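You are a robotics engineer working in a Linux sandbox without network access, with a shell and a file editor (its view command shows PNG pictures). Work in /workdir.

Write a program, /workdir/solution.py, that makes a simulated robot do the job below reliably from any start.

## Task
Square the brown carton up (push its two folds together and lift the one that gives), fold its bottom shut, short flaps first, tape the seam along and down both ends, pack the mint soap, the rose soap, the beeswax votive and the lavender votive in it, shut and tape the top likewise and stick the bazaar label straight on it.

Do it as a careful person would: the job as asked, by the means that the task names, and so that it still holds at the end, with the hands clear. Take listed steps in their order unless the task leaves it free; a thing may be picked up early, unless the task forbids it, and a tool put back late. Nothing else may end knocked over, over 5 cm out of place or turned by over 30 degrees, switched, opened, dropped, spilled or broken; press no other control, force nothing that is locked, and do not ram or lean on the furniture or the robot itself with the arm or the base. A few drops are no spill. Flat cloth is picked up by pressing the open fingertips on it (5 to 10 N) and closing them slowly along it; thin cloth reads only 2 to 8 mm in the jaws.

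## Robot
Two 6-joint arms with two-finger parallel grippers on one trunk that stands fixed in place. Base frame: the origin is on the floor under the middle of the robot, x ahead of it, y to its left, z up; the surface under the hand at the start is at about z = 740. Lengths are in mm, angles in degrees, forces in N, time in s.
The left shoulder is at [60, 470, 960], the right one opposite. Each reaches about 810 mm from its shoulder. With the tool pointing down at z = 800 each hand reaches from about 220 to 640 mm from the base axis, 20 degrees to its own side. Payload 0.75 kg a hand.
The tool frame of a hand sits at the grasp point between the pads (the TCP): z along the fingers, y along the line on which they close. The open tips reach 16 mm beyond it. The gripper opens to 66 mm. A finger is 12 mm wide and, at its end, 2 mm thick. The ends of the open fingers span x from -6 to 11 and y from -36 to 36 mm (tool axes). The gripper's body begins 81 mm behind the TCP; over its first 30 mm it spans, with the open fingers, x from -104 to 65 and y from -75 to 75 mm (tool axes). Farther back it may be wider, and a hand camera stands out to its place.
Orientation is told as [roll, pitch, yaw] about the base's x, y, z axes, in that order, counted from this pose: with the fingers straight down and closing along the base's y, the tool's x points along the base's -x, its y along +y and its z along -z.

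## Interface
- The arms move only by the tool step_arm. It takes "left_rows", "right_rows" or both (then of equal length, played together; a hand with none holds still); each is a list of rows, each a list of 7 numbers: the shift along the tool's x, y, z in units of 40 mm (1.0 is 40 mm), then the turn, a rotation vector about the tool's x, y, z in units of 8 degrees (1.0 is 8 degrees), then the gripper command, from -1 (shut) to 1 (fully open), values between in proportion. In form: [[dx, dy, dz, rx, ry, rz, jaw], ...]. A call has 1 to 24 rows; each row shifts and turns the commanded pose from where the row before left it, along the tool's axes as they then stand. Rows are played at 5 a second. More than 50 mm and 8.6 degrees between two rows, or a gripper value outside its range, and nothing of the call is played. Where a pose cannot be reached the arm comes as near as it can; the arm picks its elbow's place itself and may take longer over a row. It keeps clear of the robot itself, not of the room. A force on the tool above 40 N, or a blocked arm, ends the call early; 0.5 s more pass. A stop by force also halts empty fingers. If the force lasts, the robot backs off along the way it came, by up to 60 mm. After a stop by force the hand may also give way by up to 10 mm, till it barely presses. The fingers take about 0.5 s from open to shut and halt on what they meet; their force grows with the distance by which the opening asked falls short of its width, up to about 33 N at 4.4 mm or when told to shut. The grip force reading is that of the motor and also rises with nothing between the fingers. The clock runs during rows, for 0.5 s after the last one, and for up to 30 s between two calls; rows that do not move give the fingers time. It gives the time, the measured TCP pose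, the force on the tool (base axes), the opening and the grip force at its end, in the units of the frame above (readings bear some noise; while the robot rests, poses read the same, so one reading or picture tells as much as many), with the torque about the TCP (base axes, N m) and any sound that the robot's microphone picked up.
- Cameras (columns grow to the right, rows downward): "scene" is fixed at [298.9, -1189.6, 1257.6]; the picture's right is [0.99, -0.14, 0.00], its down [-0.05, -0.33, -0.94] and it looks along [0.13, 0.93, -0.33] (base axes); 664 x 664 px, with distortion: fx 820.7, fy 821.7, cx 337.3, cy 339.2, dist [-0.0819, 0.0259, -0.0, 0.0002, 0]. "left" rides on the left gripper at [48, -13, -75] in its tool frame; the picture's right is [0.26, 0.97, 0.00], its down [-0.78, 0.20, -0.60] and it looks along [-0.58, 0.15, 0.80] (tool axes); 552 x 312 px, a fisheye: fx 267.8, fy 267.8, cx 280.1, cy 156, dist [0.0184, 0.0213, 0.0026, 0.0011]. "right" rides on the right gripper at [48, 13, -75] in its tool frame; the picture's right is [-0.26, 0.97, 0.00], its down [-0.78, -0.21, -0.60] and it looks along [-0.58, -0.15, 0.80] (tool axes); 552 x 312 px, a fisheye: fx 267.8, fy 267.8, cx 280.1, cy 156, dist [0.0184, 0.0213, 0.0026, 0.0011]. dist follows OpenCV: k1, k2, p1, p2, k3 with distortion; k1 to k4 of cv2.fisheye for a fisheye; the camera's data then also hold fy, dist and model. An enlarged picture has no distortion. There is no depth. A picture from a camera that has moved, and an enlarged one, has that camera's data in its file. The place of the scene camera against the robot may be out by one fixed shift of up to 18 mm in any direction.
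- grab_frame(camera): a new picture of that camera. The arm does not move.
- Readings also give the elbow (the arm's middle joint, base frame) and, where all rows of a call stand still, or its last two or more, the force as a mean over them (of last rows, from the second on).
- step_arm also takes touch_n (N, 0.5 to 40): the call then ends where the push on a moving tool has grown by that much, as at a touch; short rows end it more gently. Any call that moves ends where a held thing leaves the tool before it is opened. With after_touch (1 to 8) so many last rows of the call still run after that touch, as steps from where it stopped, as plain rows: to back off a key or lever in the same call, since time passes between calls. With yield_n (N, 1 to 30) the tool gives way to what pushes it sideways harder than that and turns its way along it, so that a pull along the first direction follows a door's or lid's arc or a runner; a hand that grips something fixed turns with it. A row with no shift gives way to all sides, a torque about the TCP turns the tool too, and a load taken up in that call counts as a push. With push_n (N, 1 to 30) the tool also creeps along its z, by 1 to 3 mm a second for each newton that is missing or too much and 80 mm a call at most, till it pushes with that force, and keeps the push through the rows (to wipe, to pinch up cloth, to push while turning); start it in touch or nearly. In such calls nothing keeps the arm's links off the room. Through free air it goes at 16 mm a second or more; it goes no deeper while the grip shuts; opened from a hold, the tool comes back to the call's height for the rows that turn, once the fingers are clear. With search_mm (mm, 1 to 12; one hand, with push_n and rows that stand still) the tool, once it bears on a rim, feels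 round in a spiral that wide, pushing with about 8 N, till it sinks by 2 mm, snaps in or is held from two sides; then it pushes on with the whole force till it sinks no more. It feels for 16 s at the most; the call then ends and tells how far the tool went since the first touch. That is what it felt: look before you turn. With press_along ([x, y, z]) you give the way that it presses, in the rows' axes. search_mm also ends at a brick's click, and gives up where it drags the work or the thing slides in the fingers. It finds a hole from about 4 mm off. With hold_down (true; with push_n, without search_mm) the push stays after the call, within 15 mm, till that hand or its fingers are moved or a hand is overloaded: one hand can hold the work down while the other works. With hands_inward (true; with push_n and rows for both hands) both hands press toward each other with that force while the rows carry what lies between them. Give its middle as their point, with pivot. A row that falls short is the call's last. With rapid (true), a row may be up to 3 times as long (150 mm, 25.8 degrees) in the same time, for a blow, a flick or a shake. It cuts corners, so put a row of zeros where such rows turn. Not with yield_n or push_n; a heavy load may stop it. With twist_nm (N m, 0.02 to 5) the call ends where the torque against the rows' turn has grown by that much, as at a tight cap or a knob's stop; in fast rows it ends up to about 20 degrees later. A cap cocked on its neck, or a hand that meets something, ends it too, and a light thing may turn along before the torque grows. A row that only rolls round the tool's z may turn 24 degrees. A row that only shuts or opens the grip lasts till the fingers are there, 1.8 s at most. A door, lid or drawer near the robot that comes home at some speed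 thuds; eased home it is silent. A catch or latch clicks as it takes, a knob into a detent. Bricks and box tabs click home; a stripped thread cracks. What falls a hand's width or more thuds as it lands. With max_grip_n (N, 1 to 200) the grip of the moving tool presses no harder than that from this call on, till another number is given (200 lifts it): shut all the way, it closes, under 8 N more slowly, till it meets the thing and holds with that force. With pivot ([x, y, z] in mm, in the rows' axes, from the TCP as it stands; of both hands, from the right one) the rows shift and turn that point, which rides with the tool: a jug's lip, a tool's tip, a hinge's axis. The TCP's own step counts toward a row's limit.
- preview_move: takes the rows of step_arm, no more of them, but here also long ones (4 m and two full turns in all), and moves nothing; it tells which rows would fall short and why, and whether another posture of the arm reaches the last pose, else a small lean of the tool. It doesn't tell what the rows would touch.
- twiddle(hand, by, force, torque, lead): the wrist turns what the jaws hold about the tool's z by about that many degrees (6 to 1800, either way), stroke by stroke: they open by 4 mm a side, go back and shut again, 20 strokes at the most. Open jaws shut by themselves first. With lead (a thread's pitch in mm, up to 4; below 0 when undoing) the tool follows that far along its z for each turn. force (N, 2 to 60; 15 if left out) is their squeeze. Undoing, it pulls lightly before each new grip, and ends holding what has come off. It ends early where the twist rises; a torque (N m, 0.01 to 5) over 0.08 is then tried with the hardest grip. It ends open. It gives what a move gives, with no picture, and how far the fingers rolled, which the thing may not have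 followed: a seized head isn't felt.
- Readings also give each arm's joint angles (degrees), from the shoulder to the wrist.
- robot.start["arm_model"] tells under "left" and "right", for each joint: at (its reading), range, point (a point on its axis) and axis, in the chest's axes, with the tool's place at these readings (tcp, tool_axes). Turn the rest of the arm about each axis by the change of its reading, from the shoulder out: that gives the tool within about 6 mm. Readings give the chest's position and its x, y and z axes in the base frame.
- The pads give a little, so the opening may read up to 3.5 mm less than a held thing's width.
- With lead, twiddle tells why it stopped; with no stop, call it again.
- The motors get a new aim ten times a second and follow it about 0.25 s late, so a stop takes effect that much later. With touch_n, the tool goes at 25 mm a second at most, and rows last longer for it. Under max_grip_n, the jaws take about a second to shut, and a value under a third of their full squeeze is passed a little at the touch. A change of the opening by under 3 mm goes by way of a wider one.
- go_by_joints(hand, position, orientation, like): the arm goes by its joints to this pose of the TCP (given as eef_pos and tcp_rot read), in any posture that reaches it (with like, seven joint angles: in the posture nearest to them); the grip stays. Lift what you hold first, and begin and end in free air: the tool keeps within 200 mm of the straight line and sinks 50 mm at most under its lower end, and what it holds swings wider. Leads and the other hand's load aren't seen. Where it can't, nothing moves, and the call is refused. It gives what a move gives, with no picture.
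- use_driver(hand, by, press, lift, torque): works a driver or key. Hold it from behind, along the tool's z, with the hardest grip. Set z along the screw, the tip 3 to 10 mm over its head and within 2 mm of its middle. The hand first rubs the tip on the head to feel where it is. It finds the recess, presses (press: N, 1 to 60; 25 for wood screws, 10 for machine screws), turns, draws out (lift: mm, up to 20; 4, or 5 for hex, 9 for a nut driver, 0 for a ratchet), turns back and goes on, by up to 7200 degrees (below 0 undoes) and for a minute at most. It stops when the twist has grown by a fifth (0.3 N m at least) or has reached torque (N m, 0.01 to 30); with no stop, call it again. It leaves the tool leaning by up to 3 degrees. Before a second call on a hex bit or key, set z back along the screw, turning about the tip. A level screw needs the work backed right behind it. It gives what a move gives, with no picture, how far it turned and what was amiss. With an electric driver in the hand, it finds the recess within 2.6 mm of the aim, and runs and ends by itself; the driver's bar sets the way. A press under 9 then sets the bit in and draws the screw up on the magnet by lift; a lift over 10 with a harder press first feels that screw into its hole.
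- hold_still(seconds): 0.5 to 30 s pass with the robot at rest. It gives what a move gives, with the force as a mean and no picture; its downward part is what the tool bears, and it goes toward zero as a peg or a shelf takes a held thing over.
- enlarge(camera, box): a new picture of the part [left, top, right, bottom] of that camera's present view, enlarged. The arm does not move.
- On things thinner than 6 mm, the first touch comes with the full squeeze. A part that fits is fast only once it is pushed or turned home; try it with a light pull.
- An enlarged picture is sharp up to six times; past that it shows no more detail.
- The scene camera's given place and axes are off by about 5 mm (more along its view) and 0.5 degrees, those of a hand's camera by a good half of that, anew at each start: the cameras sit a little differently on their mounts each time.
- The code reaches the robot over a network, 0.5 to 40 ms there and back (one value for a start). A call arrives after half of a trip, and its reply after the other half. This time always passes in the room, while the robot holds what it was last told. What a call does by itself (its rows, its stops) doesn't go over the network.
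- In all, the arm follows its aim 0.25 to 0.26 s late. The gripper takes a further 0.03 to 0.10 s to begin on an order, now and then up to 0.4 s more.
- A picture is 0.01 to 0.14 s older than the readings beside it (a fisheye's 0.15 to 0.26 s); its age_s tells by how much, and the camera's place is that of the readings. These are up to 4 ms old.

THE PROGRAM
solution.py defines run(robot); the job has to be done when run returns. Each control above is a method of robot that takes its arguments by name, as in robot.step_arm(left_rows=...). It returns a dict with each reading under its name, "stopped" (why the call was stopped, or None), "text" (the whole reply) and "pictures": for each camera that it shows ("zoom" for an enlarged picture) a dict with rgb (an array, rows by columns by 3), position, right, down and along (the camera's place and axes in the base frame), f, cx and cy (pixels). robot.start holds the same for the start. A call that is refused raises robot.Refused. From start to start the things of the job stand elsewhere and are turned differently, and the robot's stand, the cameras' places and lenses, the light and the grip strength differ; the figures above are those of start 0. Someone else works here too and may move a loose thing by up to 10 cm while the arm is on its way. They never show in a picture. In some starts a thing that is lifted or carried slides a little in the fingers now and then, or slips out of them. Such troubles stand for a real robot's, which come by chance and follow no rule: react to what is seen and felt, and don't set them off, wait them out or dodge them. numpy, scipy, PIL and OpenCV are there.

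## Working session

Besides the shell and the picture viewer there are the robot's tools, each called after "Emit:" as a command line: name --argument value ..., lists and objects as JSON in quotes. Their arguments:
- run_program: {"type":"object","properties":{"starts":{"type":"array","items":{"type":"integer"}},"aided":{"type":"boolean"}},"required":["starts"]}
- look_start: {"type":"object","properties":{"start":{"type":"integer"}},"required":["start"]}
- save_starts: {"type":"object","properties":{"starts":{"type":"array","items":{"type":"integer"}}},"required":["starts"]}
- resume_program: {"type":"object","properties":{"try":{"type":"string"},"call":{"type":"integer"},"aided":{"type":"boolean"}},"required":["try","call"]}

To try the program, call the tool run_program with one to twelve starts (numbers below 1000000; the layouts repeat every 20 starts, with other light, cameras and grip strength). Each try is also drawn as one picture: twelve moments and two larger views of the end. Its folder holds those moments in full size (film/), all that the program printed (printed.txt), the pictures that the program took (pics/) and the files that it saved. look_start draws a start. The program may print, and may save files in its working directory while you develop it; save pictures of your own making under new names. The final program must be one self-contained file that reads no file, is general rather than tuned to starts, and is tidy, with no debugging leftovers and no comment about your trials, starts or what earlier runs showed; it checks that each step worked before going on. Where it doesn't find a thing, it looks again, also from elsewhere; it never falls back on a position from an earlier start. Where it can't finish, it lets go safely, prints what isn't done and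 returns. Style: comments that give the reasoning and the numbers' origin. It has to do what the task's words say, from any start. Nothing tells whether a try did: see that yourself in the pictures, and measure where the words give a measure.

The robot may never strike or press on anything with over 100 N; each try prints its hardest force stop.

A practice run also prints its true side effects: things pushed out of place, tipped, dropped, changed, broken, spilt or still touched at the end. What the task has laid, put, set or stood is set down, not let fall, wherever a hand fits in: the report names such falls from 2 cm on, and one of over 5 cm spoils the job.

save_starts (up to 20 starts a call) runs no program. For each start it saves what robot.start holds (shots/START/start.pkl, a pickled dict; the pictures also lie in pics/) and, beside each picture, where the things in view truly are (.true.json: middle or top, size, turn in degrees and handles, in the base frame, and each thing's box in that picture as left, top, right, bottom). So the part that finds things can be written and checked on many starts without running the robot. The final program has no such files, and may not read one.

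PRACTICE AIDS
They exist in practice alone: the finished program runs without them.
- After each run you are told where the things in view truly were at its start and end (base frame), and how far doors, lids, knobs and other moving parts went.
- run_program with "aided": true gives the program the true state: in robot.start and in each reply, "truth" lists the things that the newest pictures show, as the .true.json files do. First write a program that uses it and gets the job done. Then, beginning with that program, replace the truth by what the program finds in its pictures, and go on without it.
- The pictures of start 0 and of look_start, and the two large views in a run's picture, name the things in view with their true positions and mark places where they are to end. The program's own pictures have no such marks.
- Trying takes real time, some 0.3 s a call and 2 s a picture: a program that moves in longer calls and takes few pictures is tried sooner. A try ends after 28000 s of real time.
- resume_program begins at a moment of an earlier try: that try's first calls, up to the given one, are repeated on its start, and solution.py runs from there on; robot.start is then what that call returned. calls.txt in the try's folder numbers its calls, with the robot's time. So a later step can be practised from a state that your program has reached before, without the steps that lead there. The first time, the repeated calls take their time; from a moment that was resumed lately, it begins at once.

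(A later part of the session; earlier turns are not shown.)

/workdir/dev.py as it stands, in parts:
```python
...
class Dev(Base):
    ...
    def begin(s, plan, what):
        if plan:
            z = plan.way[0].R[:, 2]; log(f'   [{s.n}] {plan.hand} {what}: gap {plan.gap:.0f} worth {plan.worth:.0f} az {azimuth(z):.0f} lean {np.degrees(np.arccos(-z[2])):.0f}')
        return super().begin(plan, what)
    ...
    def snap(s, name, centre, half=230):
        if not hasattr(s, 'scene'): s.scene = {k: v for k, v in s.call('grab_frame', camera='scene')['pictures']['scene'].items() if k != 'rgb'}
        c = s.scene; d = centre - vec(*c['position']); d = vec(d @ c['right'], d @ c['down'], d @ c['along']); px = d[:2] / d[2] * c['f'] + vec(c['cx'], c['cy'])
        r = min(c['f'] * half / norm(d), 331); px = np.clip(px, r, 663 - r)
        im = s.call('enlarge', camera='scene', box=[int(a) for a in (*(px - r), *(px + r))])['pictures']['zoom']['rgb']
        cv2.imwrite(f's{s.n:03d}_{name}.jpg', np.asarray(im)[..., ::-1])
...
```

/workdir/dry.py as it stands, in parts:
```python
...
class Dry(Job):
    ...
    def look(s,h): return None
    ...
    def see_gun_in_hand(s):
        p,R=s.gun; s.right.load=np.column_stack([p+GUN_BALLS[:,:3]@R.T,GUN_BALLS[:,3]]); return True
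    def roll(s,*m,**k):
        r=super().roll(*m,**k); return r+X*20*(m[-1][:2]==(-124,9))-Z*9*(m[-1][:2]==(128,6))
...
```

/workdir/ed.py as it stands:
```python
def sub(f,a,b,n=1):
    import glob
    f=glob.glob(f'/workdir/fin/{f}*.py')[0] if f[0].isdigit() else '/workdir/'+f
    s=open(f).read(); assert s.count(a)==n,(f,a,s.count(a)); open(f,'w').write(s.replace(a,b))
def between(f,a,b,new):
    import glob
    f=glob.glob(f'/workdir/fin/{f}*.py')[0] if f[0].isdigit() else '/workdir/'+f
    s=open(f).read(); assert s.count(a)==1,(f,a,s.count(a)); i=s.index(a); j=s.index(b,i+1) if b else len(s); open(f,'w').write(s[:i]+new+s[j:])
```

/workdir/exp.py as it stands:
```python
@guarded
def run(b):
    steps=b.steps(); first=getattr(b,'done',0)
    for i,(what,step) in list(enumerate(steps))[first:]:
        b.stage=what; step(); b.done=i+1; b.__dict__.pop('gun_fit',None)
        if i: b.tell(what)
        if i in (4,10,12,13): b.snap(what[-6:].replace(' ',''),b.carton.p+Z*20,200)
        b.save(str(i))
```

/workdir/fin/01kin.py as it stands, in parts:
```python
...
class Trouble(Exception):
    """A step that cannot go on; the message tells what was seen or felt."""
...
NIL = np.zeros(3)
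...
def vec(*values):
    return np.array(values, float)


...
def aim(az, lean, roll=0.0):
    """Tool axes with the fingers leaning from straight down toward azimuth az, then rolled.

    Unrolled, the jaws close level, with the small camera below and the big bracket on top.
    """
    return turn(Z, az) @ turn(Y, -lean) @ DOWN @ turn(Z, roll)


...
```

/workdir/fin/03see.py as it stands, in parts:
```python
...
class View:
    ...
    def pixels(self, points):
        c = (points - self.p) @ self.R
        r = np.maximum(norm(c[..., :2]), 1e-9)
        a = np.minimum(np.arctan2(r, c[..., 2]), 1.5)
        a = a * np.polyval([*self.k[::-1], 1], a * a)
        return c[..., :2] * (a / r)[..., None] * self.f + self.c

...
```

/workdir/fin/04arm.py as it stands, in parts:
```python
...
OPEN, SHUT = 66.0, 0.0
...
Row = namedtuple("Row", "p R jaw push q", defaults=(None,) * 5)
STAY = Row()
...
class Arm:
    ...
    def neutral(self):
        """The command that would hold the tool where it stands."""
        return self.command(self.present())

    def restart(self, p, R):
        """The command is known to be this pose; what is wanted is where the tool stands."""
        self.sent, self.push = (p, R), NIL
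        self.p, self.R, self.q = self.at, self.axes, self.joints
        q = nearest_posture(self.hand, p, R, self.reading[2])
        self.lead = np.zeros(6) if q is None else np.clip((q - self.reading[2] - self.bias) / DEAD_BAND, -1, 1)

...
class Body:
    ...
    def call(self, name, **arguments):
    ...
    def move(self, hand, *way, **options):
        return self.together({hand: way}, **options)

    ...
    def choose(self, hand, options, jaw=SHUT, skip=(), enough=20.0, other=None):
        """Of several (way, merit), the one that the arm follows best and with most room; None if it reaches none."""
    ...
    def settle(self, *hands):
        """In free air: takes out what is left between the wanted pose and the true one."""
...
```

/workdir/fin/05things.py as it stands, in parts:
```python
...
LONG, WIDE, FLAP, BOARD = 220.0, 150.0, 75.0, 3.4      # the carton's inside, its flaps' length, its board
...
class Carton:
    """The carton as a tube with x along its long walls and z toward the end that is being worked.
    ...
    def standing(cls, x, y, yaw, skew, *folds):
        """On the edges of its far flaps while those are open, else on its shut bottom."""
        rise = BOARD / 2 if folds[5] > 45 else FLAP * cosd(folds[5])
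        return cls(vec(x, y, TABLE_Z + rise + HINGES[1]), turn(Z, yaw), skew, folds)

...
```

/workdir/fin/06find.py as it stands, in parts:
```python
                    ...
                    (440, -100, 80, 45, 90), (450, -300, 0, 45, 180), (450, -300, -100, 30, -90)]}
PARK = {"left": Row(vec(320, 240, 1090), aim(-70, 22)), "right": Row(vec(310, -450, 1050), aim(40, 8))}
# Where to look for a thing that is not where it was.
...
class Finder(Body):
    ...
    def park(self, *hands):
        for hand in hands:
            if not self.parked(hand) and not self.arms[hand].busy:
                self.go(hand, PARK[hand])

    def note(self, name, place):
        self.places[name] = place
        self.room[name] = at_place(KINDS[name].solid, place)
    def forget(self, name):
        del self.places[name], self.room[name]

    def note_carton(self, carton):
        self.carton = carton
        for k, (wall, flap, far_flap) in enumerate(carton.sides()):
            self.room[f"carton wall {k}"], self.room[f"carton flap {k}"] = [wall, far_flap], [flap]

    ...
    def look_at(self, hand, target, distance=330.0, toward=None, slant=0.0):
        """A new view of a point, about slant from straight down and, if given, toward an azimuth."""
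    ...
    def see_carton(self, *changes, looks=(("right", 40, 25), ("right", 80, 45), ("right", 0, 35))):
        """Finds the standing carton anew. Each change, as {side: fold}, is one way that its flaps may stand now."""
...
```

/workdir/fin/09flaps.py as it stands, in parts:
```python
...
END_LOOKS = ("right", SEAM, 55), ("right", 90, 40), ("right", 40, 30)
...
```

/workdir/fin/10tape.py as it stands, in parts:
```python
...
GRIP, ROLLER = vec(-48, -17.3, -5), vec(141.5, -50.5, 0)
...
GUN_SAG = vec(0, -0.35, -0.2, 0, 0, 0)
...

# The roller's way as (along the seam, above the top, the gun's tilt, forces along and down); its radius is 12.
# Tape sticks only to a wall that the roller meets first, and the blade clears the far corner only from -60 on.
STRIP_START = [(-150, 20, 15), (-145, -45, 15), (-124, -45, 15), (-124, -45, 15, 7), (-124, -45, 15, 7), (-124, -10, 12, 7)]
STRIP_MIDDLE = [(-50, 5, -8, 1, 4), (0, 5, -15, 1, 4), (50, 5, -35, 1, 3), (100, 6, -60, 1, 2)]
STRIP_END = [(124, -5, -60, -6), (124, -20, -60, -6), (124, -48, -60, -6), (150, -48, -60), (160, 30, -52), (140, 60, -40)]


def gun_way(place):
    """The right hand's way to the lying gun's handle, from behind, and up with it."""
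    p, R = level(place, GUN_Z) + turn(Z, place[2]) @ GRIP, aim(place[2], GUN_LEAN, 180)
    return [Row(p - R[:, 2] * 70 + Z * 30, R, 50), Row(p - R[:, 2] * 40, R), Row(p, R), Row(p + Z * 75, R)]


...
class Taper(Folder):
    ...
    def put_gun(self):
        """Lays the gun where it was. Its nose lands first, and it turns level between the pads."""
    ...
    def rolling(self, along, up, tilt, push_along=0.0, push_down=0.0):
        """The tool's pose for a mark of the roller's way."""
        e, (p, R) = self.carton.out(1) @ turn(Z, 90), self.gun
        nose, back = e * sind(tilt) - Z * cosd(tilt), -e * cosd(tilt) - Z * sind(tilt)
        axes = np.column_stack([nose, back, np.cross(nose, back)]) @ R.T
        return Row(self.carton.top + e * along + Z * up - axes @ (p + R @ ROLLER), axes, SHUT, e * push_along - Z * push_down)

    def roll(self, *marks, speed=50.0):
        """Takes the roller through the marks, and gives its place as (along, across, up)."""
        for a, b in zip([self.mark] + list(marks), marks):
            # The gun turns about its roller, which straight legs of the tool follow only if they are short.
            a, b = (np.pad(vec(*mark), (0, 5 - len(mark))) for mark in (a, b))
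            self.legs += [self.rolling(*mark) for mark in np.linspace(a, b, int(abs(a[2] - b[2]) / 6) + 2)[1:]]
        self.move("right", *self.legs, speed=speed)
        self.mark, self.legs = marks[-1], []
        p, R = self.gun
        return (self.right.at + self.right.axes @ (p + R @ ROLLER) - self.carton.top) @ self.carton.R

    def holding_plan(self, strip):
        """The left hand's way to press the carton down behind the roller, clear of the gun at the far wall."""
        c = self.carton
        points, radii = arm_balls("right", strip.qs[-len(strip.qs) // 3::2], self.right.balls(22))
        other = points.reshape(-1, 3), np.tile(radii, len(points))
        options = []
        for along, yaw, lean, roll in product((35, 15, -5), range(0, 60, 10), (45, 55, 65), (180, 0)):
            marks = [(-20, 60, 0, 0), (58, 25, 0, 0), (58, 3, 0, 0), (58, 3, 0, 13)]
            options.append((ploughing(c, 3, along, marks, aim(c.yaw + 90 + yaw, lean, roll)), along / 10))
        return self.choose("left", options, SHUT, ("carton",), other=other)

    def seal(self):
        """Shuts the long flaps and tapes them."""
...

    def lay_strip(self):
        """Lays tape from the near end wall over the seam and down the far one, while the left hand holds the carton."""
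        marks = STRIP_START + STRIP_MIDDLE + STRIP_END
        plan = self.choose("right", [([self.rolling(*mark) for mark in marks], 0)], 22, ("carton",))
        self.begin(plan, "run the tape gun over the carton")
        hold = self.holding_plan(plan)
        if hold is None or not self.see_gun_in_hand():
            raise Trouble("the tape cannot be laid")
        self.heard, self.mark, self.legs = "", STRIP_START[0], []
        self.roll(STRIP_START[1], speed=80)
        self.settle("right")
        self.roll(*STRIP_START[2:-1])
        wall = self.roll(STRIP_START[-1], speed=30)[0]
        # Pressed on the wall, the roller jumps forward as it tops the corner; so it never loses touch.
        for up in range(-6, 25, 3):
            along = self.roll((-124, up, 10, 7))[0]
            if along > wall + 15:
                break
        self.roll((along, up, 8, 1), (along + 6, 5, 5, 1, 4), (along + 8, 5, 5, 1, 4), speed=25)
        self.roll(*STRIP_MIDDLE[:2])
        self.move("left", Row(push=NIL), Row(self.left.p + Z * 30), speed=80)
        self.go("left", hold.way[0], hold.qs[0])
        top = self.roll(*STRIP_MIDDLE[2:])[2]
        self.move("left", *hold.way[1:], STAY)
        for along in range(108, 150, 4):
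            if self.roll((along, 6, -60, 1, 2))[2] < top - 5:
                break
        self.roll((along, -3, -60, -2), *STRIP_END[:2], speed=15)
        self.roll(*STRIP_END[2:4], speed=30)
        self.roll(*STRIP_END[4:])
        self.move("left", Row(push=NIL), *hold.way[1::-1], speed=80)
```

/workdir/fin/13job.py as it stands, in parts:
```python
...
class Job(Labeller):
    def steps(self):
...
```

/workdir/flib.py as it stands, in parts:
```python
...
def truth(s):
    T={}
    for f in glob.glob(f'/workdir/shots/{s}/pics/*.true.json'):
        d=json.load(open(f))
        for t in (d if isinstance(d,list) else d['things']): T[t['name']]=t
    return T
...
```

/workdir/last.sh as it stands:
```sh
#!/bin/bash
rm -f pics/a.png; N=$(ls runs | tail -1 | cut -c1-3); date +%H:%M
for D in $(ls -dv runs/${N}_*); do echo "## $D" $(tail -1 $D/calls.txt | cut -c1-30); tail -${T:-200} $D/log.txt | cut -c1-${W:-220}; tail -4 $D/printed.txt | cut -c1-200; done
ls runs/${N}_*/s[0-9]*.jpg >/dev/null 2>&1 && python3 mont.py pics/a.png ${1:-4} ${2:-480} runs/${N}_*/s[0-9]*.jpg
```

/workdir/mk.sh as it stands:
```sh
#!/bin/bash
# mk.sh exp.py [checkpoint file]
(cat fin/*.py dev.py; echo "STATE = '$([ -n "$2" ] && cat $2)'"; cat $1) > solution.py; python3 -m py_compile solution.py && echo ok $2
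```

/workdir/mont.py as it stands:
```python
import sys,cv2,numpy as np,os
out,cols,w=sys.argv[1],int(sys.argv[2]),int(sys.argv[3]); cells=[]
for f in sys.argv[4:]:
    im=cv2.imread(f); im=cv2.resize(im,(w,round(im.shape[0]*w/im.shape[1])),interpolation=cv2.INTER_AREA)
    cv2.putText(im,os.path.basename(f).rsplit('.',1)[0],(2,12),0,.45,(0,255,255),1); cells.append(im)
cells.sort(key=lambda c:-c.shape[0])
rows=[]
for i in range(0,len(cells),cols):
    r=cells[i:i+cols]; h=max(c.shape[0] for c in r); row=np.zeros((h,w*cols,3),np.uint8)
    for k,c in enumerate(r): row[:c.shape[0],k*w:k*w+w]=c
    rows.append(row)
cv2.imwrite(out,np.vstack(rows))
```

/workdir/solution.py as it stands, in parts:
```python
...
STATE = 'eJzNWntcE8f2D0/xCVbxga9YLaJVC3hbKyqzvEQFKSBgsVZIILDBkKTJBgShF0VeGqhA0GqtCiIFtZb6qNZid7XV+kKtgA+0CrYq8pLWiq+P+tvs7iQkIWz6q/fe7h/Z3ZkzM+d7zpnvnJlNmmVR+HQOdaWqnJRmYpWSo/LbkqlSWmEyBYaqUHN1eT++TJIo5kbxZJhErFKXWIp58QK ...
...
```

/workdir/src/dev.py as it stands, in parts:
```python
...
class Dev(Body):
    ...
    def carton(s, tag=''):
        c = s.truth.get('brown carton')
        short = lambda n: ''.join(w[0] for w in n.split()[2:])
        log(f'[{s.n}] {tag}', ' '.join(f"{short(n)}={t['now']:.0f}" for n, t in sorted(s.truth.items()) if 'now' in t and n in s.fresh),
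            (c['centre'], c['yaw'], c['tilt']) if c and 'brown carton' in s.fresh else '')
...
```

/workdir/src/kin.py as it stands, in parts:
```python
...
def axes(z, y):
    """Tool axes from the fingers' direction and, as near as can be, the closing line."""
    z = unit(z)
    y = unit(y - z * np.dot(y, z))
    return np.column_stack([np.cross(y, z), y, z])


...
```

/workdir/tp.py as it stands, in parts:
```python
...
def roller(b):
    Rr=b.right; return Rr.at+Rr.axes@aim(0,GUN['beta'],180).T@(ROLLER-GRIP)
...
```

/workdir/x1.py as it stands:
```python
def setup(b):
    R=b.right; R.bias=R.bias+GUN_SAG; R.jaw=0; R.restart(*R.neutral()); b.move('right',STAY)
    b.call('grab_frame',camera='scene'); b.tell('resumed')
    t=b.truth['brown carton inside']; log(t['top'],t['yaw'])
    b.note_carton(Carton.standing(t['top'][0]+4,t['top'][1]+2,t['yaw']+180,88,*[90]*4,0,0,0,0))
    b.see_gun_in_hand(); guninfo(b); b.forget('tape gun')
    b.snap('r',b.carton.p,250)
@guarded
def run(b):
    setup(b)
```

Emit:
resume_program --try "074_start9" --call 224 --aided true

```text
start 9: the program ran to its end; ended at 486 s after 5 calls; force stops 0; side effects: bazaar carton back bottom is still touched; bazaar carton front bottom is still touched; bazaar gun is still touched; picture: runs/075_start9/film.png
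truly, at the start (base frame, mm): brown carton middle [346.0, -242.0, 742.0], turned -87.0 degrees; mint soap middle [367.0, 30.0, 753.0], turned -105.0 degrees; brown carton inside top [302.0, -244.0, 818.0], turned -87.0 degrees; rose soap middle [467.0, 64.0, 753.0], turned 93.0 degrees; beeswax votive middle [345.0, 120.0, 758.0], turned -22.0 degrees; lavender votive middle [355.0, -53.0, 758.0], turned 12.0 degrees; bazaar label middle [586.0, -47.0, 815.0], turned -85.0 degrees; brown carton left wall middle [345.0, -207.0, 748.0], turned to 2.0 degrees (shut 90.0, open 0.0); brown carton left bottom flap middle [260.0, -211.0, 748.0], turned to 0.0 degrees (shut 90.0, open 0.0); brown carton left top flap middle [430.0, -203.0, 748.0], turned to 0.0 degrees (shut 90.0, open 0.0); brown carton front bottom flap middle [258.0, -246.0, 742.0], turned to 0.0 degrees (shut 90.0, open 0.0); brown carton front top flap middle [435.0, -238.0, 742.0], turned to 0.0 degrees (shut 90.0, open 0.0); brown carton back wall middle [353.0, -392.0, 751.0], turned to 178.0 degrees (shut 90.0, open 0.0); brown carton back bottom flap middle [264.0, -396.0, 751.0], turned to 0.0 degrees (shut 90.0, open 0.0); brown carton back top flap middle [442.0, -388.0, 751.0], turned to 0.0 degrees (shut 90.0, open 0.0); label feeder middle [612.0, -44.0, 777.0], turned -85.0 degrees
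truly, at the end (base frame, mm): brown carton middle [376.0, -235.0, 866.0], turned -44.0 degrees; mint soap middle [370.0, 35.0, 753.0], turned -101.0 degrees; rose soap middle [467.0, 64.0, 753.0], turned 93.0 degrees; beeswax votive middle [345.0, 120.0, 758.0], turned -22.0 degrees; lavender votive middle [295.0, 55.0, 758.0], turned -64.0 degrees; bazaar label middle [586.0, -47.0, 815.0], turned -85.0 degrees; brown carton left bottom flap middle [377.0, -132.0, 913.0], turned to 90.4 degrees (shut 90.0, open 0.0); red tape gun middle [612.0, -341.0, 1064.0], turned 138.0 degrees; brown carton left wall middle [351.0, -105.0, 866.0], turned to 87.4 degrees (shut 90.0, open 0.0); brown carton back bottom flap middle [461.0, -157.0, 917.0], turned to 90.3 degrees (shut 90.0, open 0.0); brown carton front bottom flap middle [402.0, -208.0, 917.0], turned to 90.3 degrees (shut 90.0, open 0.0); brown carton back wall middle [487.0, -129.0, 866.0], turned to 92.6 degrees (shut 90.0, open 0.0); brown carton right bottom flap middle [486.0, -233.0, 913.0], turned to 90.5 degrees (shut 90.0, open 0.0); brown carton left top flap middle [351.0, -105.0, 781.0], turned to -0.0 degrees (shut 90.0, open 0.0); brown carton back top flap middle [486.0, -131.0, 778.0], turned to 2.5 degrees (shut 90.0, open 0.0); brown carton front top flap middle [379.0, -232.0, 777.0], turned to 6.3 degrees (shut 90.0, open 0.0)
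truly, parts that move: brown carton left wall turns from 90 (shut) to 0 (open) degrees: 2 at the start, 2 to 126.4 on the way, 87.4 at the end; brown carton left bottom flap turns from 90 (shut) to 0 (open) degrees: 0 at the start, -0.2 to 166.3 on the way, 90.4 at the end; brown carton left top flap turns from 90 (shut) to 0 (open) degrees: 0 at the start, 0 to 0 on the way, -0 at the end; brown carton front bottom flap turns from 90 (shut) to 0 (open) degrees: 0 at the start, -1.6 to 90.4 on the way, 90.3 at the end; brown carton front top flap turns from 90 (shut) to 0 (open) degrees: 0 at the start, 0 to 8.2 on the way, 6.3 at the end; brown carton back wall turns from 90 (shut) to 0 (open) degrees: 178 at the start, 53.6 to 178 on the way, 92.6 at the end; brown carton back bottom flap turns from 90 (shut) to 0 (open) degrees: 0 at the start, -6.1 to 90.3 on the way, 90.3 at the end; brown carton back top flap turns from 90 (shut) to 0 (open) degrees: 0 at the start, 0 to 2.5 on the way, 2.5 at the end
```

```bash
cd /workdir; W=300 ./last.sh 4 400
```

```text
00:30
## runs/075_start9 229 486.1 s enlarge
[160] t=486 resumed | inside nan -44.0 tilt nan walls [87.4, 87.4, 92.6] bottom [90.4, 90.5, 90.3, 90.3] top [-0.0, -0.0, 6.3, 2.5]
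[429.0, -180.0, 911.0] -44.0
[161] gun  fresh True true in tool [ 39.1 -19.6  26.7] fit [ 35.6 -17.7  31. ] (array([-46.5, -17.6,  -8.1,  50.8,   0.4,  -0.1]), np.float64(0.67), 56) o 21.4
      {'centre': [612.0, -341.0, 1064.0], 'size': [307.0, 125.0, 58.0], 'yaw': 138.0, 'tilt': 90, 'foot_top_z': [899.0, 1228.0], 'handles': [[618.0, -347.0, 1158.0]]}
```

```bash
cd /workdir; cat > x0.py <<'E'
def setup(b):
    R=b.right; R.bias=R.bias+GUN_SAG; R.jaw=0; R.restart(*R.neutral()); b.move('right',STAY)
    L=b.left; L.jaw=L.opening; L.restart(*L.neutral()); L.push=-Z*20; L.lead[:]=0; L.sent=L.steps([Row(L.p,L.R,L.jaw,L.push)])[0][2]
    b.note_carton(Carton.standing(436,-177,136,88,*[90]*4,0,0,0,0))
    b.see_gun_in_hand(); b.forget('tape gun'); b.legs=[]; b.mark=STRIP_START[0]
def where(b):
    p,R=b.gun; return (b.right.at+b.right.axes@(p+R@ROLLER)-b.carton.top)@b.carton.R
def go(b,*marks,tag='',speed=50.):
    b.heard=''; w=b.roll(*marks,speed=speed); log('   ',tag,marks[-1],'->',w,'o',b.right.opening,'F',(b.F@b.carton.R).round(),b.heard.strip()); return w
_c=Dev.call
def _call(s,name,**k):
    r=_c(s,name,**k); s.F=vec(*r['right_wrist_force']) if 'right_wrist_force' in r else s.F; return r
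Dev.call=_call; Dev.F=NIL
_l=log
def log(*a):
    if len(a)>1 and 'heard' in str(a[0]): return
    _l(*[np.round(x,1) if isinstance(x,(float,np.ndarray)) else tuple(round(float(y)) for y in x) if isinstance(x,tuple) else x for x in a])
E
cat x0.py - > x1.py <<'E'
@guarded
def run(b):
    setup(b)
    for tilt,F in ((15,4),(15,9),(28,4),(28,8),(5,8)):
        log('== tilt',tilt,'F',F)
        try:
            b.roll((-150,-45,tilt),speed=80); b.settle('right')
            w=go(b,(-124,-45,tilt),(-124,-45,tilt,3),(-124,-45,tilt,3))
            s=w[0]
            w=go(b,(s,-45,tilt,F),(s,-45,tilt,F))
            for z in (-30,-12): go(b,(s,z,tilt,F),speed=30)
            go(b,(-195,-12,tilt),speed=80)
        except Trouble as e: log(e); b.legs=[]
    b.call('grab_frame',camera='scene'); log(b.truth['brown carton inside']['top'],b.truth['brown carton inside']['yaw'])
E
./mk.sh x1.py runs/074_start9/ck_158_3.txt
```

```text
ok runs/074_start9/ck_158_3.txt
```

Emit:
resume_program --try "074_start9" --call 224 --aided true

```text
start 9: the program ran to its end; ended at 533 s after 45 calls; force stops 0; side effects: bazaar carton back bottom is still touched; bazaar carton front bottom is still touched; bazaar gun is still touched; picture: runs/076_start9/film.png
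truly, at the start (base frame, mm): brown carton middle [346.0, -242.0, 742.0], turned -87.0 degrees; mint soap middle [367.0, 30.0, 753.0], turned -105.0 degrees; brown carton inside top [302.0, -244.0, 818.0], turned -87.0 degrees; rose soap middle [467.0, 64.0, 753.0], turned 93.0 degrees; beeswax votive middle [345.0, 120.0, 758.0], turned -22.0 degrees; lavender votive middle [355.0, -53.0, 758.0], turned 12.0 degrees; bazaar label middle [586.0, -47.0, 815.0], turned -85.0 degrees; brown carton left wall middle [345.0, -207.0, 748.0], turned to 2.0 degrees (shut 90.0, open 0.0); brown carton left bottom flap middle [260.0, -211.0, 748.0], turned to 0.0 degrees (shut 90.0, open 0.0); brown carton left top flap middle [430.0, -203.0, 748.0], turned to 0.0 degrees (shut 90.0, open 0.0); brown carton front bottom flap middle [258.0, -246.0, 742.0], turned to 0.0 degrees (shut 90.0, open 0.0); brown carton front top flap middle [435.0, -238.0, 742.0], turned to 0.0 degrees (shut 90.0, open 0.0); brown carton back wall middle [353.0, -392.0, 751.0], turned to 178.0 degrees (shut 90.0, open 0.0); brown carton back bottom flap middle [264.0, -396.0, 751.0], turned to 0.0 degrees (shut 90.0, open 0.0); brown carton back top flap middle [442.0, -388.0, 751.0], turned to 0.0 degrees (shut 90.0, open 0.0); label feeder middle [612.0, -44.0, 777.0], turned -85.0 degrees
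truly, at the end (base frame, mm): brown carton middle [376.0, -235.0, 866.0], turned -44.0 degrees; mint soap middle [370.0, 35.0, 753.0], turned -101.0 degrees; brown carton inside top [429.0, -180.0, 911.0], turned -44.0 degrees; rose soap middle [467.0, 64.0, 753.0], turned 93.0 degrees; beeswax votive middle [345.0, 120.0, 758.0], turned -22.0 degrees; lavender votive middle [295.0, 55.0, 758.0], turned -64.0 degrees; bazaar label middle [586.0, -47.0, 815.0], turned -85.0 degrees; brown carton left bottom flap middle [378.0, -132.0, 913.0], turned to 90.4 degrees (shut 90.0, open 0.0); brown carton left wall middle [351.0, -104.0, 866.0], turned to 87.4 degrees (shut 90.0, open 0.0); red tape gun middle [618.0, -366.0, 1044.0], turned 127.0 degrees; brown carton back bottom flap middle [461.0, -156.0, 917.0], turned to 90.3 degrees (shut 90.0, open 0.0); brown carton front bottom flap middle [403.0, -207.0, 917.0], turned to 90.3 degrees (shut 90.0, open 0.0); brown carton back wall middle [487.0, -129.0, 866.0], turned to 92.6 degrees (shut 90.0, open 0.0); brown carton right bottom flap middle [486.0, -232.0, 913.0], turned to 90.4 degrees (shut 90.0, open 0.0); brown carton left top flap middle [352.0, -104.0, 781.0], turned to -0.0 degrees (shut 90.0, open 0.0); brown carton back top flap middle [486.0, -130.0, 778.0], turned to 2.6 degrees (shut 90.0, open 0.0)
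truly, parts that move: brown carton left wall turns from 90 (shut) to 0 (open) degrees: 2 at the start, 2 to 87.4 on the way, 87.4 at the end; brown carton left bottom flap turns from 90 (shut) to 0 (open) degrees: 0 at the start, 0 to 90.4 on the way, 90.4 at the end; brown carton left top flap turns from 90 (shut) to 0 (open) degrees: 0 at the start, 0 to 0 on the way, -0 at the end; brown carton front bottom flap turns from 90 (shut) to 0 (open) degrees: 0 at the start, 0 to 90.3 on the way, 90.3 at the end; brown carton front top flap turns from 90 (shut) to 0 (open) degrees: 0 at the start, 0 to 0 on the way, 0 at the end; brown carton back wall turns from 90 (shut) to 0 (open) degrees: 178 at the start, 92.6 to 178 on the way, 92.6 at the end; brown carton back bottom flap turns from 90 (shut) to 0 (open) degrees: 0 at the start, 0 to 90.3 on the way, 90.3 at the end; brown carton back top flap turns from 90 (shut) to 0 (open) degrees: 0 at the start, 0 to 2.6 on the way, 2.6 at the end
```

```bash
cd /workdir; W=300 ./last.sh 4 400
```

```text
00:33
## runs/076_start9 269 532.6 s grab_frame
== tilt 15 F 4
     (-124, -45, 15, 3) -> [-128.1    1.8  -46.9] o 21.7 F [-11.  -9.  -3.] 
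     (-128, -45, 15, 4) -> [-128.     1.1  -41.3] o 21.7 F [ 6. 10. -8.] 
     (-128, -30, 15, 4) -> [-127.8   -0.8  -21.3] o 21.7 F [ 3.  6. -5.] 
     (-128, -12, 15, 4) -> [-127.7   -0.3   -8.4] o 21.7 F [ 6. 10. -9.] 
     (-195, -12, 15) -> [-195.5   -0.2   -6.1] o 21.7 F [ 13.  13. -11.] 
== tilt 15 F 9
     (-124, -45, 15, 3) -> [-127.2    1.3  -46.8] o 21.7 F [-14. -13.  -4.] 
     (-127, -45, 15, 9) -> [-115.2   -0.4  -46.6] o 23.0 F [-1.  4. -7.] rip
     (-127, -30, 15, 9) -> [-114.    -1.4  -27.3] o 23.1 F [-0.  5. -9.] 
     (-127, -12, 15, 9) -> [-113.6   -2.6  -10.9] o 23.1 F [  2.   8. -10.] 
     (-195, -12, 15) -> [-195.3    1.9   -7.3] o 21.7 F [ 0. -0. -3.] 
== tilt 28 F 4
     (-124, -45, 28, 3) -> [-126.8   -0.7  -52. ] o 22.1 F [-16. -12.  -3.] 
     (-127, -45, 28, 4) -> [-126.3   -1.   -46.2] o 22.1 F [ 7.  9. -7.] 
     (-127, -30, 28, 4) -> [-126.    -0.9  -28.3] o 22.1 F [10. 11. -8.] 
     (-127, -12, 28, 4) -> [-126.    -0.2  -10.7] o 22.1 F [11. 12. -9.] 
the right arm cannot reach [ 658. -381. 1056.] that way
== tilt 28 F 8
     (-124, -45, 28, 3) -> [-125.9    0.1  -51.8] o 22.1 F [-12.  -8.  -7.] 
     (-126, -45, 28, 8) -> [-115.5   -2.   -46.5] o 22.8 F [ 3.  8. -7.] 
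     (-126, -30, 28, 8) -> [-115.4   -2.3  -32.6] o 22.8 F [ 1.  5. -8.] 
     (-126, -12, 28, 8) -> [-115.2   -3.1  -12.6] o 22.8 F [ 6. 11. -8.] 
the right arm cannot reach [ 657. -381. 1056.] that way
== tilt 5 F 8
     (-124, -45, 5, 3) -> [-128.     1.2  -45.3] o 21.8 F [-12. -12.  -3.] 
     (-128, -45, 5, 8) -> [-120.4   -1.9  -41. ] o 22.4 F [ 3.  9. -8.] 
     (-128, -30, 5, 8) -> [-118.8   -2.5  -26.9] o 22.4 F [ -1.   4. -11.] 
     (-128, -12, 5, 8) -> [-118.6   -2.4   -8.6] o 22.2 F [ -0.   5. -10.] 
     (-195, -12, 5) -> [-198.2    1.6   -5.5] o 21.7 F [10. 11. -9.] 
[429.0, -180.0, 911.0] -44.0
```

```bash
cd /workdir; cat x0.py - > x1.py <<'E'
@guarded
def run(b):
    setup(b)
    for tilt,F in ((15,4),(15,7),(15,10),(25,7),(25,11),(15,14)):
        log('== tilt',tilt,'F',F)
        try:
            b.roll((-145,-85,tilt),speed=80); b.settle('right'); s=-118
            w=go(b,(s,-85,tilt),(s,-85,tilt,F),(s,-85,tilt,F))
            for z in (-60,-35,-10): go(b,(s,z,tilt,F),speed=30)
            go(b,(-150,-10,15),(-150,110,5),speed=120)
        except Trouble as e: log(e); b.legs=[]
    b.call('grab_frame',camera='scene'); log(b.truth['brown carton inside']['top'],b.truth['brown carton inside']['yaw'])
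E
./mk.sh x1.py runs/074_start9/ck_158_3.txt
```

```text
ok runs/074_start9/ck_158_3.txt
```

Emit:
resume_program --try "074_start9" --call 224 --aided true

```text
start 9: the program ran to its end; ended at 540 s after 41 calls; force stops 0; side effects: bazaar carton back bottom is still touched; bazaar carton front bottom is still touched; bazaar gun is still touched; picture: runs/077_start9/film.png
truly, at the start (base frame, mm): brown carton middle [346.0, -242.0, 742.0], turned -87.0 degrees; mint soap middle [367.0, 30.0, 753.0], turned -105.0 degrees; brown carton inside top [302.0, -244.0, 818.0], turned -87.0 degrees; rose soap middle [467.0, 64.0, 753.0], turned 93.0 degrees; beeswax votive middle [345.0, 120.0, 758.0], turned -22.0 degrees; lavender votive middle [355.0, -53.0, 758.0], turned 12.0 degrees; bazaar label middle [586.0, -47.0, 815.0], turned -85.0 degrees; brown carton left wall middle [345.0, -207.0, 748.0], turned to 2.0 degrees (shut 90.0, open 0.0); brown carton left bottom flap middle [260.0, -211.0, 748.0], turned to 0.0 degrees (shut 90.0, open 0.0); brown carton left top flap middle [430.0, -203.0, 748.0], turned to 0.0 degrees (shut 90.0, open 0.0); brown carton front bottom flap middle [258.0, -246.0, 742.0], turned to 0.0 degrees (shut 90.0, open 0.0); brown carton front top flap middle [435.0, -238.0, 742.0], turned to 0.0 degrees (shut 90.0, open 0.0); brown carton back wall middle [353.0, -392.0, 751.0], turned to 178.0 degrees (shut 90.0, open 0.0); brown carton back bottom flap middle [264.0, -396.0, 751.0], turned to 0.0 degrees (shut 90.0, open 0.0); brown carton back top flap middle [442.0, -388.0, 751.0], turned to 0.0 degrees (shut 90.0, open 0.0); label feeder middle [612.0, -44.0, 777.0], turned -85.0 degrees
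truly, at the end (base frame, mm): brown carton middle [376.0, -234.0, 866.0], turned -44.0 degrees; mint soap middle [370.0, 35.0, 753.0], turned -101.0 degrees; brown carton inside top [429.0, -179.0, 911.0], turned -44.0 degrees; rose soap middle [467.0, 64.0, 753.0], turned 93.0 degrees; beeswax votive middle [345.0, 120.0, 758.0], turned -22.0 degrees; lavender votive middle [295.0, 55.0, 758.0], turned -64.0 degrees; bazaar label middle [586.0, -47.0, 815.0], turned -85.0 degrees; brown carton left bottom flap middle [377.0, -131.0, 913.0], turned to 90.4 degrees (shut 90.0, open 0.0); brown carton left wall middle [351.0, -104.0, 866.0], turned to 87.4 degrees (shut 90.0, open 0.0); brown carton back bottom flap middle [461.0, -156.0, 917.0], turned to 90.3 degrees (shut 90.0, open 0.0); brown carton front bottom flap middle [403.0, -207.0, 917.0], turned to 90.3 degrees (shut 90.0, open 0.0); red tape gun middle [570.0, -302.0, 1028.0], turned -157.0 degrees; brown carton back wall middle [487.0, -128.0, 866.0], turned to 92.6 degrees (shut 90.0, open 0.0); brown carton right bottom flap middle [486.0, -231.0, 913.0], turned to 90.4 degrees (shut 90.0, open 0.0); brown carton left top flap middle [351.0, -104.0, 781.0], turned to -0.0 degrees (shut 90.0, open 0.0); brown carton back top flap middle [486.0, -129.0, 778.0], turned to 2.7 degrees (shut 90.0, open 0.0)
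truly, parts that move: brown carton left wall turns from 90 (shut) to 0 (open) degrees: 2 at the start, 2 to 87.4 on the way, 87.4 at the end; brown carton left bottom flap turns from 90 (shut) to 0 (open) degrees: 0 at the start, 0 to 90.4 on the way, 90.4 at the end; brown carton left top flap turns from 90 (shut) to 0 (open) degrees: 0 at the start, 0 to 0 on the way, -0 at the end; brown carton front bottom flap turns from 90 (shut) to 0 (open) degrees: 0 at the start, 0 to 90.3 on the way, 90.3 at the end; brown carton front top flap turns from 90 (shut) to 0 (open) degrees: 0 at the start, 0 to 0 on the way, 0 at the end; brown carton back wall turns from 90 (shut) to 0 (open) degrees: 178 at the start, 92.6 to 178 on the way, 92.6 at the end; brown carton back bottom flap turns from 90 (shut) to 0 (open) degrees: 0 at the start, 0 to 90.3 on the way, 90.3 at the end; brown carton back top flap turns from 90 (shut) to 0 (open) degrees: 0 at the start, 0 to 2.7 on the way, 2.7 at the end
```

```bash
cd /workdir; W=300 ./last.sh 4 400
```

```text
00:36
## runs/077_start9 265 539.5 s grab_frame
== tilt 15 F 4
     (-118, -85, 15, 4) -> [-122.5    0.7  -85.3] o 22.4 F [-14. -11.  -4.] 
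     (-118, -60, 15, 4) -> [-120.9    2.5  -63.2] o 22.1 F [ -5.  -2. -10.] 
     (-118, -35, 15, 4) -> [-120.2    2.2  -36.5] o 22.1 F [ -6.  -3. -10.] 
     (-118, -10, 15, 4) -> [-120.1    1.   -12.7] o 22.1 F [ -5.  -1. -10.] 
the right arm cannot reach [ 586. -312. 1213.] that way
== tilt 15 F 7
     (-118, -85, 15, 7) -> [-112.9   -2.5  -88.7] o 23.3 F [-11.  -8.  -6.] 
     (-118, -60, 15, 7) -> [-112.9   -1.4  -67. ] o 23.3 F [ -7.  -3. -11.] 
     (-118, -35, 15, 7) -> [-112.6   -1.2  -41.3] o 23.3 F [ -7.  -3. -11.] rip
     (-118, -10, 15, 7) -> [-112.5   -2.7  -13.1] o 23.3 F [ -3.   1. -10.] rip
the right arm cannot reach [ 586. -312. 1213.] that way
== tilt 15 F 10
     (-118, -85, 15, 10) -> [-106.    -4.8  -89.9] o 24.5 F [-14. -12.  -5.] 
     (-118, -60, 15, 10) -> [-102.9   -4.2  -65.9] o 25.0 F [ -7.  -3. -10.] 
     (-118, -35, 15, 10) -> [-102.6   -3.8  -40.6] o 25.0 F [-8. -3. -9.] rip
     (-118, -10, 15, 10) -> [-102.4   -3.6  -13.8] o 25.0 F [ -4.   0. -10.] 
the right arm cannot reach [ 586. -312. 1213.] that way
== tilt 25 F 7
     (-118, -85, 25, 7) -> [-112.6   -3.7  -90.5] o 23.5 F [-14. -11.  -6.] 
     (-118, -60, 25, 7) -> [-112.5   -2.2  -66.2] o 23.4 F [ -6.  -2. -10.] 
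     (-118, -35, 25, 7) -> [-112.1   -1.9  -41.5] o 23.4 F [-7. -4. -9.] 
     (-118, -10, 25, 7) -> [-112.3   -2.4  -17.9] o 23.4 F [-3. -0. -9.] rip
the right arm cannot reach [ 586. -312. 1213.] that way
== tilt 25 F 11
     (-118, -85, 25, 11) -> [-100.5   -8.   -90.1] o 25.1 F [-17. -13.  -5.] 
     (-118, -60, 25, 11) -> [-98.7  -4.9 -65.9] o 25.4 F [ -7.  -4. -11.] 
     (-118, -35, 25, 11) -> [-98.3  -4.3 -40.3] o 25.4 F [ -8.  -2. -11.] 
     (-118, -10, 25, 11) -> [-98.1  -6.1 -16.2] o 25.4 F [ -4.   2. -10.] 
the right arm cannot reach [ 586. -312. 1213.] that way
== tilt 15 F 14
     (-118, -85, 15, 14) -> [-91.8  -8.1 -83.3] o 25.7 F [-14.  -9.  -5.] 
     (-118, -60, 15, 14) -> [-87.6  -7.1 -59.5] o 26.0 F [ -8.  -3. -11.] 
     (-118, -35, 15, 14) -> [-87.3  -7.7 -34.2] o 26.0 F [-7. -3. -9.] 
     (-118, -10, 15, 14) -> [-86.7  -7.8  -6.2] o 26.0 F [ -2.   2. -11.] 
the right arm cannot reach [ 586. -312. 1213.] that way
[429.0, -179.0, 911.0] -44.0
```

```bash
cd /workdir; python3 - <<'E'
from ed import *
between('10',"# The roller's way as","def gun_way",'''# The roller's way as (along the seam, above the top, the gun's tilt, forces along and down); its radius is 12.
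# Tape sticks only to a wall that the roller meets first, and the blade clears the far corner only from -60 on.
END_WALL, TAPE_DOWN = LONG / 2 + BOARD, 52.0      # the leaflet shows the tape half way down the ends
STRIP_START = [(-150, 20, 15), (-145, -TAPE_DOWN, 15), (-122, -TAPE_DOWN, 15), (-122, -10, 12)]
STRIP_MIDDLE = [(-50, 5, -8, 1, 4), (0, 5, -15, 1, 4), (50, 5, -35, 1, 3), (100, 6, -60, 1, 2)]
STRIP_END = [(122, -8, -62), (122, -TAPE_DOWN, -62), (152, -TAPE_DOWN, -60), (160, 30, -52), (140, 70, -40)]


''')
between('10',"    def roll(self,","    def holding_plan",'''    def roll(self, *marks, speed=50.0):
        """Takes the roller through the marks, and gives its place as (along, across, up)."""
        way = []
        for a, b in zip([self.mark, *marks], marks):
            # The gun turns about its roller, which straight legs of the tool follow only if they are short.
            a, b = (np.pad(vec(*mark), (0, 5 - len(mark))) for mark in (a, b))
            way += [self.rolling(*mark) for mark in np.linspace(a, b, int(abs(a[2] - b[2]) / 6) + 2)[1:]]
        self.move("right", *way, speed=speed)
        self.mark, (p, R) = marks[-1], self.gun
        return (self.right.at + self.right.axes @ (p + R @ ROLLER) - self.carton.top) @ self.carton.R

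    def press_wall(self, mark, opening):
        """Presses the roller on an end wall till the handle prises the jaws 2 mm apart; gives the push for that.

        The tape needs about 4 N. The force reading cannot tell that, but the grip gives way at about 5.
        """
        for force in np.arange(3, 15, 1.25) * -np.sign(mark[0]):
            self.roll((*mark, force), (*mark, force), speed=30)
            if self.right.opening > opening + 1.8:
                break
        return force

''')
between('10',"    def lay_strip",None,'''    def lay_strip(self):
        """Lays tape from the near end wall over the seam and down the far one, while the left hand holds the carton.

        Tells whether it went on in one piece: it rips off the roll every 30 mm, and snaps where it ends.
        """
        marks = STRIP_START + STRIP_MIDDLE + STRIP_END
        plan = self.choose("right", [([self.rolling(*mark) for mark in marks], 0)], 22, ("carton",))
        self.begin(plan, "run the tape gun over the carton")
        hold = self.holding_plan(plan)
        if hold is None or not self.see_gun_in_hand():
            raise Trouble("the tape cannot be laid")
        self.heard, self.mark = "", STRIP_START[0]
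        self.roll(STRIP_START[1], speed=80)
        self.settle("right")
        opening = self.right.opening
        force = self.press_wall(STRIP_START[2], opening)
        wall = self.roll((*STRIP_START[3], force), speed=30)[0]
        # Pressed on the wall, the roller jumps forward as it tops the corner. It is set down close to that.
        for up in range(-6, 25, 3):
            if self.roll((STRIP_START[3][0], up, 10, force))[0] > wall + 14:
                break
        near = self.heard.count("rip")
        self.roll((-98, up, 8), (-98, 5, 5, 0, 4), (-96, 5, 5, 0, 4), speed=25)
        self.roll(*STRIP_MIDDLE[:2])
        # Half the strip holds the flaps while the left hand moves round behind the roller.
        self.move("left", Row(push=NIL), Row(self.left.p + Z * 30), speed=80)
        self.go("left", hold.way[0], hold.qs[0])
        top = self.roll(*STRIP_MIDDLE[2:])[2]
        self.move("left", *hold.way[1:], STAY)
        for along in range(108, 150, 4):
            if self.roll((along, 6, -60, 1, 2))[2] < top - 5:
                break
        self.roll((along, -8, -62), speed=20)
        force, so_far = self.press_wall(STRIP_END[0], opening), self.heard.count("rip")
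        self.roll((*STRIP_END[1], force), speed=20)
        whole = near > 0 and self.heard.count("rip") > so_far and "snap" not in self.heard
        self.roll(*STRIP_END[2:], speed=60)
        self.move("left", Row(push=NIL), *hold.way[1::-1], speed=80)
        return whole
''')
sub('06','Row(vec(320, 240, 1090), aim(-70, 22))','Row(vec(320, 240, 1090), aim(-70, 22))')
sub('06','''                self.go(hand, PARK[hand])
''','''                self.go(hand, PARK[hand])
                if self.arms[hand].jaw < OPEN:      # shut fingers fill half of the camera's picture
                    self.move(hand, Row(jaw=OPEN))
''')
E
cat >> dev.py <<'E'
def traced(name,fmt):
    f=getattr(Dev,name)
    def g(s,*a,**k):
        h=len(s.heard); r=f(s,*a,**k); log(f'    [{s.n}]',name,fmt(s,a,r),s.heard[h:].strip()); return r
    setattr(Dev,name,g)
def unfolded(b,v):
    c=b.carton; s,u=np.meshgrid(np.arange(-200,200,.5),np.arange(-60,60,.5))
    P=c.top+np.clip(s,-113.4,113.4)[...,None]*c.R[:,0]+u[...,None]*c.R[:,1]-Z*np.maximum(np.abs(s)-113.4,0)[...,None]
    px=v.pixels(P).astype(np.float32); im=cv2.remap(v.rgb[...,::-1],px[...,0],px[...,1],cv2.INTER_CUBIC)
    for x in range(-180,201,20): cv2.putText(im,str(x),((x+200)*2-10,10),0,.3,(0,0,0))
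    return im
E
cat x0.py - > x1.py <<'E'
traced('roll',lambda s,a,r:f"{np.round(a[-1])} -> {r.round()} o {s.right.opening}")
@guarded
def run(b):
    setup(b); b.gun_place=vec(*b.truth.get('x',[0,0,0])); 
    import glob
    log('whole',b.lay_strip())
    b.gun_place=GP; b.put_gun(); b.park('left')
    b.see_carton({}, looks=END_LOOKS); c=b.carton
    v=[b.look('right'),b.look_at('left',c.top,300,c.yaw+180,50)]
    cv2.imwrite('s001_tape.jpg',np.vstack([unfolded(b,x) for x in v])); b.snap('t',c.p,200)
GP=pickle.loads(zlib.decompress(base64.b64decode(STATE)))[0]['places'][1]['tape gun']
E
./mk.sh x1.py runs/074_start9/ck_158_3.txt
```

```text
ok runs/074_start9/ck_158_3.txt
```

Emit:
resume_program --try "074_start9" --call 224 --aided true

```text
start 9: the program ran to its end; ended at 608 s after 82 calls; force stops 0; side effects: none; picture: runs/078_start9/film.png
truly, at the start (base frame, mm): brown carton middle [346.0, -242.0, 742.0], turned -87.0 degrees; mint soap middle [367.0, 30.0, 753.0], turned -105.0 degrees; brown carton inside top [302.0, -244.0, 818.0], turned -87.0 degrees; rose soap middle [467.0, 64.0, 753.0], turned 93.0 degrees; beeswax votive middle [345.0, 120.0, 758.0], turned -22.0 degrees; lavender votive middle [355.0, -53.0, 758.0], turned 12.0 degrees; bazaar label middle [586.0, -47.0, 815.0], turned -85.0 degrees; brown carton left wall middle [345.0, -207.0, 748.0], turned to 2.0 degrees (shut 90.0, open 0.0); brown carton left bottom flap middle [260.0, -211.0, 748.0], turned to 0.0 degrees (shut 90.0, open 0.0); brown carton left top flap middle [430.0, -203.0, 748.0], turned to 0.0 degrees (shut 90.0, open 0.0); brown carton front bottom flap middle [258.0, -246.0, 742.0], turned to 0.0 degrees (shut 90.0, open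 0.0); brown carton front top flap middle [435.0, -238.0, 742.0], turned to 0.0 degrees (shut 90.0, open 0.0); brown carton back wall middle [353.0, -392.0, 751.0], turned to 178.0 degrees (shut 90.0, open 0.0); brown carton back bottom flap middle [264.0, -396.0, 751.0], turned to 0.0 degrees (shut 90.0, open 0.0); brown carton back top flap middle [442.0, -388.0, 751.0], turned to 0.0 degrees (shut 90.0, open 0.0); label feeder middle [612.0, -44.0, 777.0], turned -85.0 degrees
truly, at the end (base frame, mm): brown carton middle [376.0, -235.0, 866.0], turned -44.0 degrees; mint soap middle [370.0, 35.0, 753.0], turned -101.0 degrees; brown carton inside top [429.0, -180.0, 911.0], turned -44.0 degrees; rose soap middle [467.0, 64.0, 753.0], turned 93.0 degrees; beeswax votive middle [345.0, 120.0, 758.0], turned -22.0 degrees; lavender votive middle [295.0, 55.0, 758.0], turned -64.0 degrees; bazaar label middle [586.0, -47.0, 815.0], turned -85.0 degrees; brown carton left bottom flap middle [377.0, -132.0, 913.0], turned to 90.2 degrees (shut 90.0, open 0.0); brown carton right bottom flap middle [485.0, -232.0, 913.0], turned to 90.4 degrees (shut 90.0, open 0.0); brown carton left wall middle [351.0, -104.0, 866.0], turned to 87.4 degrees (shut 90.0, open 0.0); brown carton right wall middle [512.0, -260.0, 866.0], turned to 87.4 degrees (shut 90.0, open 0.0); brown carton front bottom flap middle [402.0, -208.0, 917.0], turned to 90.2 degrees (shut 90.0, open 0.0); brown carton back bottom flap middle [460.0, -157.0, 917.0], turned to 90.3 degrees (shut 90.0, open 0.0); brown carton back wall middle [487.0, -129.0, 866.0], turned to 92.6 degrees (shut 90.0, open 0.0); brown carton right top flap middle [512.0, -260.0, 782.0], turned to -0.0 degrees (shut 90.0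, open 0.0); brown carton left top flap middle [351.0, -104.0, 782.0], turned to -0.0 degrees (shut 90.0, open 0.0)
truly, parts that move: brown carton left wall turns from 90 (shut) to 0 (open) degrees: 2 at the start, 2 to 87.4 on the way, 87.4 at the end; brown carton left bottom flap turns from 90 (shut) to 0 (open) degrees: 0 at the start, 0 to 90.4 on the way, 90.2 at the end; brown carton left top flap turns from 90 (shut) to 0 (open) degrees: 0 at the start, 0 to 0 on the way, -0 at the end; brown carton front bottom flap turns from 90 (shut) to 0 (open) degrees: 0 at the start, 0 to 90.4 on the way, 90.2 at the end; brown carton front top flap turns from 90 (shut) to 0 (open) degrees: 0 at the start, 0 to 1.6 on the way, 1.6 at the end; brown carton back wall turns from 90 (shut) to 0 (open) degrees: 178 at the start, 92.6 to 178 on the way, 92.6 at the end; brown carton back bottom flap turns from 90 (shut) to 0 (open) degrees: 0 at the start, 0 to 90.4 on the way, 90.3 at the end; brown carton back top flap turns from 90 (shut) to 0 (open) degrees: 0 at the start, 0 to 3.1 on the way, 1.5 at the end
```

```bash
cd /workdir; W=300 ./last.sh 2 700
```

```text
00:40
## runs/078_start9 306 608.3 s enlarge
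   [160] right run the tape gun over the carton: gap 107 worth 20 az 66 lean 42
    [166] roll [-145.  -52.   15.] -> [-142.    0.  -51.] o 21.7 
    [170] roll [-122.  -52.   15.    3.] -> [-125.    1.  -57.] o 22.2 
    [171] roll [-122.  -52.   15.    4.] -> [-123.    1.  -57.] o 22.2 
    [172] roll [-122.  -52.   15.    6.] -> [-120.    1.  -56.] o 22.0 
    [173] roll [-122.  -52.   15.    7.] -> [-116.   -0.  -56.] o 22.8 
    [174] roll [-122.  -52.   15.    8.] -> [-112.   -2.  -56.] o 23.0 
    [175] roll [-122.  -52.   15.    9.] -> [-110.   -3.  -55.] o 23.0 
    [176] roll [-122.  -52.   15.   10.] -> [-110.   -3.  -56.] o 23.0 
    [177] roll [-122.  -52.   15.   12.] -> [-108.   -4.  -56.] o 23.4 
    [178] roll [-122.  -52.   15.   13.] -> [-100.   -6.  -55.] o 24.7 
    [179] roll [-122.  -10.   12.   13.] -> [-97.  -7. -13.] o 25.0 rip
    [180] roll [-122.   -6.   10.   13.] -> [-96.  -8.  -8.] o 25.0 rip
    [181] roll [-122.   -3.   10.   13.] -> [-96.  -6.  -5.] o 25.0 
    [182] roll [-122.    0.   10.   13.] -> [-96.  -7.  -0.] o 25.0 
    [183] roll [-122.    3.   10.   13.] -> [-96.  -7.   0.] o 25.0 
    [184] roll [-122.    6.   10.   13.] -> [-95.  -8.   9.] o 25.0 
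    [185] roll [-122.    9.   10.   13.] -> [-92. -10.  14.] o 25.0 rip
    [186] roll [-122.   12.   10.   13.] -> [-91. -10.  16.] o 25.0 
    [187] roll [-122.   15.   10.   13.] -> [-71. -13.  23.] o 21.9 
    [188] roll [-96   5   5   0   4] -> [-95.  -2.  14.] o 22.0 
    [189] roll [  0   5 -15   1   4] -> [ 1. -1. 15.] o 22.0 rip, rip, rip
    [194] roll [100   6 -60   1   2] -> [99. -2. 12.] o 22.0 rip, rip, rip, rip
    [196] roll [108   6 -60   1   2] -> [107.  -2.  11.] o 22.0 rip
    [197] roll [112   6 -60   1   2] -> [110.  -2.  11.] o 22.0 
    [198] roll [116   6 -60   1   2] -> [116.  -2.  11.] o 22.0 
    [199] roll [120   6 -60   1   2] -> [122.  -1.  10.] o 21.9 
    [200] roll [124   6 -60   1   2] -> [131.  -0.  -0.] o 21.8 
    [201] roll [124  -8 -62] -> [130.  -0. -11.] o 21.8 
    [202] roll [122.  -8. -62.  -3.] -> [125.  -1. -14.] o 22.2 
    [203] roll [122.  -8. -62.  -4.] -> [122.  -2. -14.] o 22.4 
    [204] roll [122.  -8. -62.  -6.] -> [119.  -2. -15.] o 22.9 
    [205] roll [122.  -8. -62.  -7.] -> [117.  -2. -15.] o 23.4 rip
    [206] roll [122.  -8. -62.  -8.] -> [117.  -2. -15.] o 23.4 
    [207] roll [122.  -8. -62.  -9.] -> [116.  -2. -16.] o 23.4 
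    [208] roll [122.  -8. -62. -10.] -> [114.  -2. -15.] o 23.9 
    [209] roll [122. -52. -62. -10.] -> [108.   0. -57.] o 24.9 rip
    [210] roll [140  70 -40] -> [144.  -0.  68.] o 24.3 snap
whole True
   [211] right lay the tape gun down: gap 51 worth 18 az 24 lean 42
   [235] see [ 433. -181.  137.   88.   90.   84.   90.   84.] 0.7 176
```

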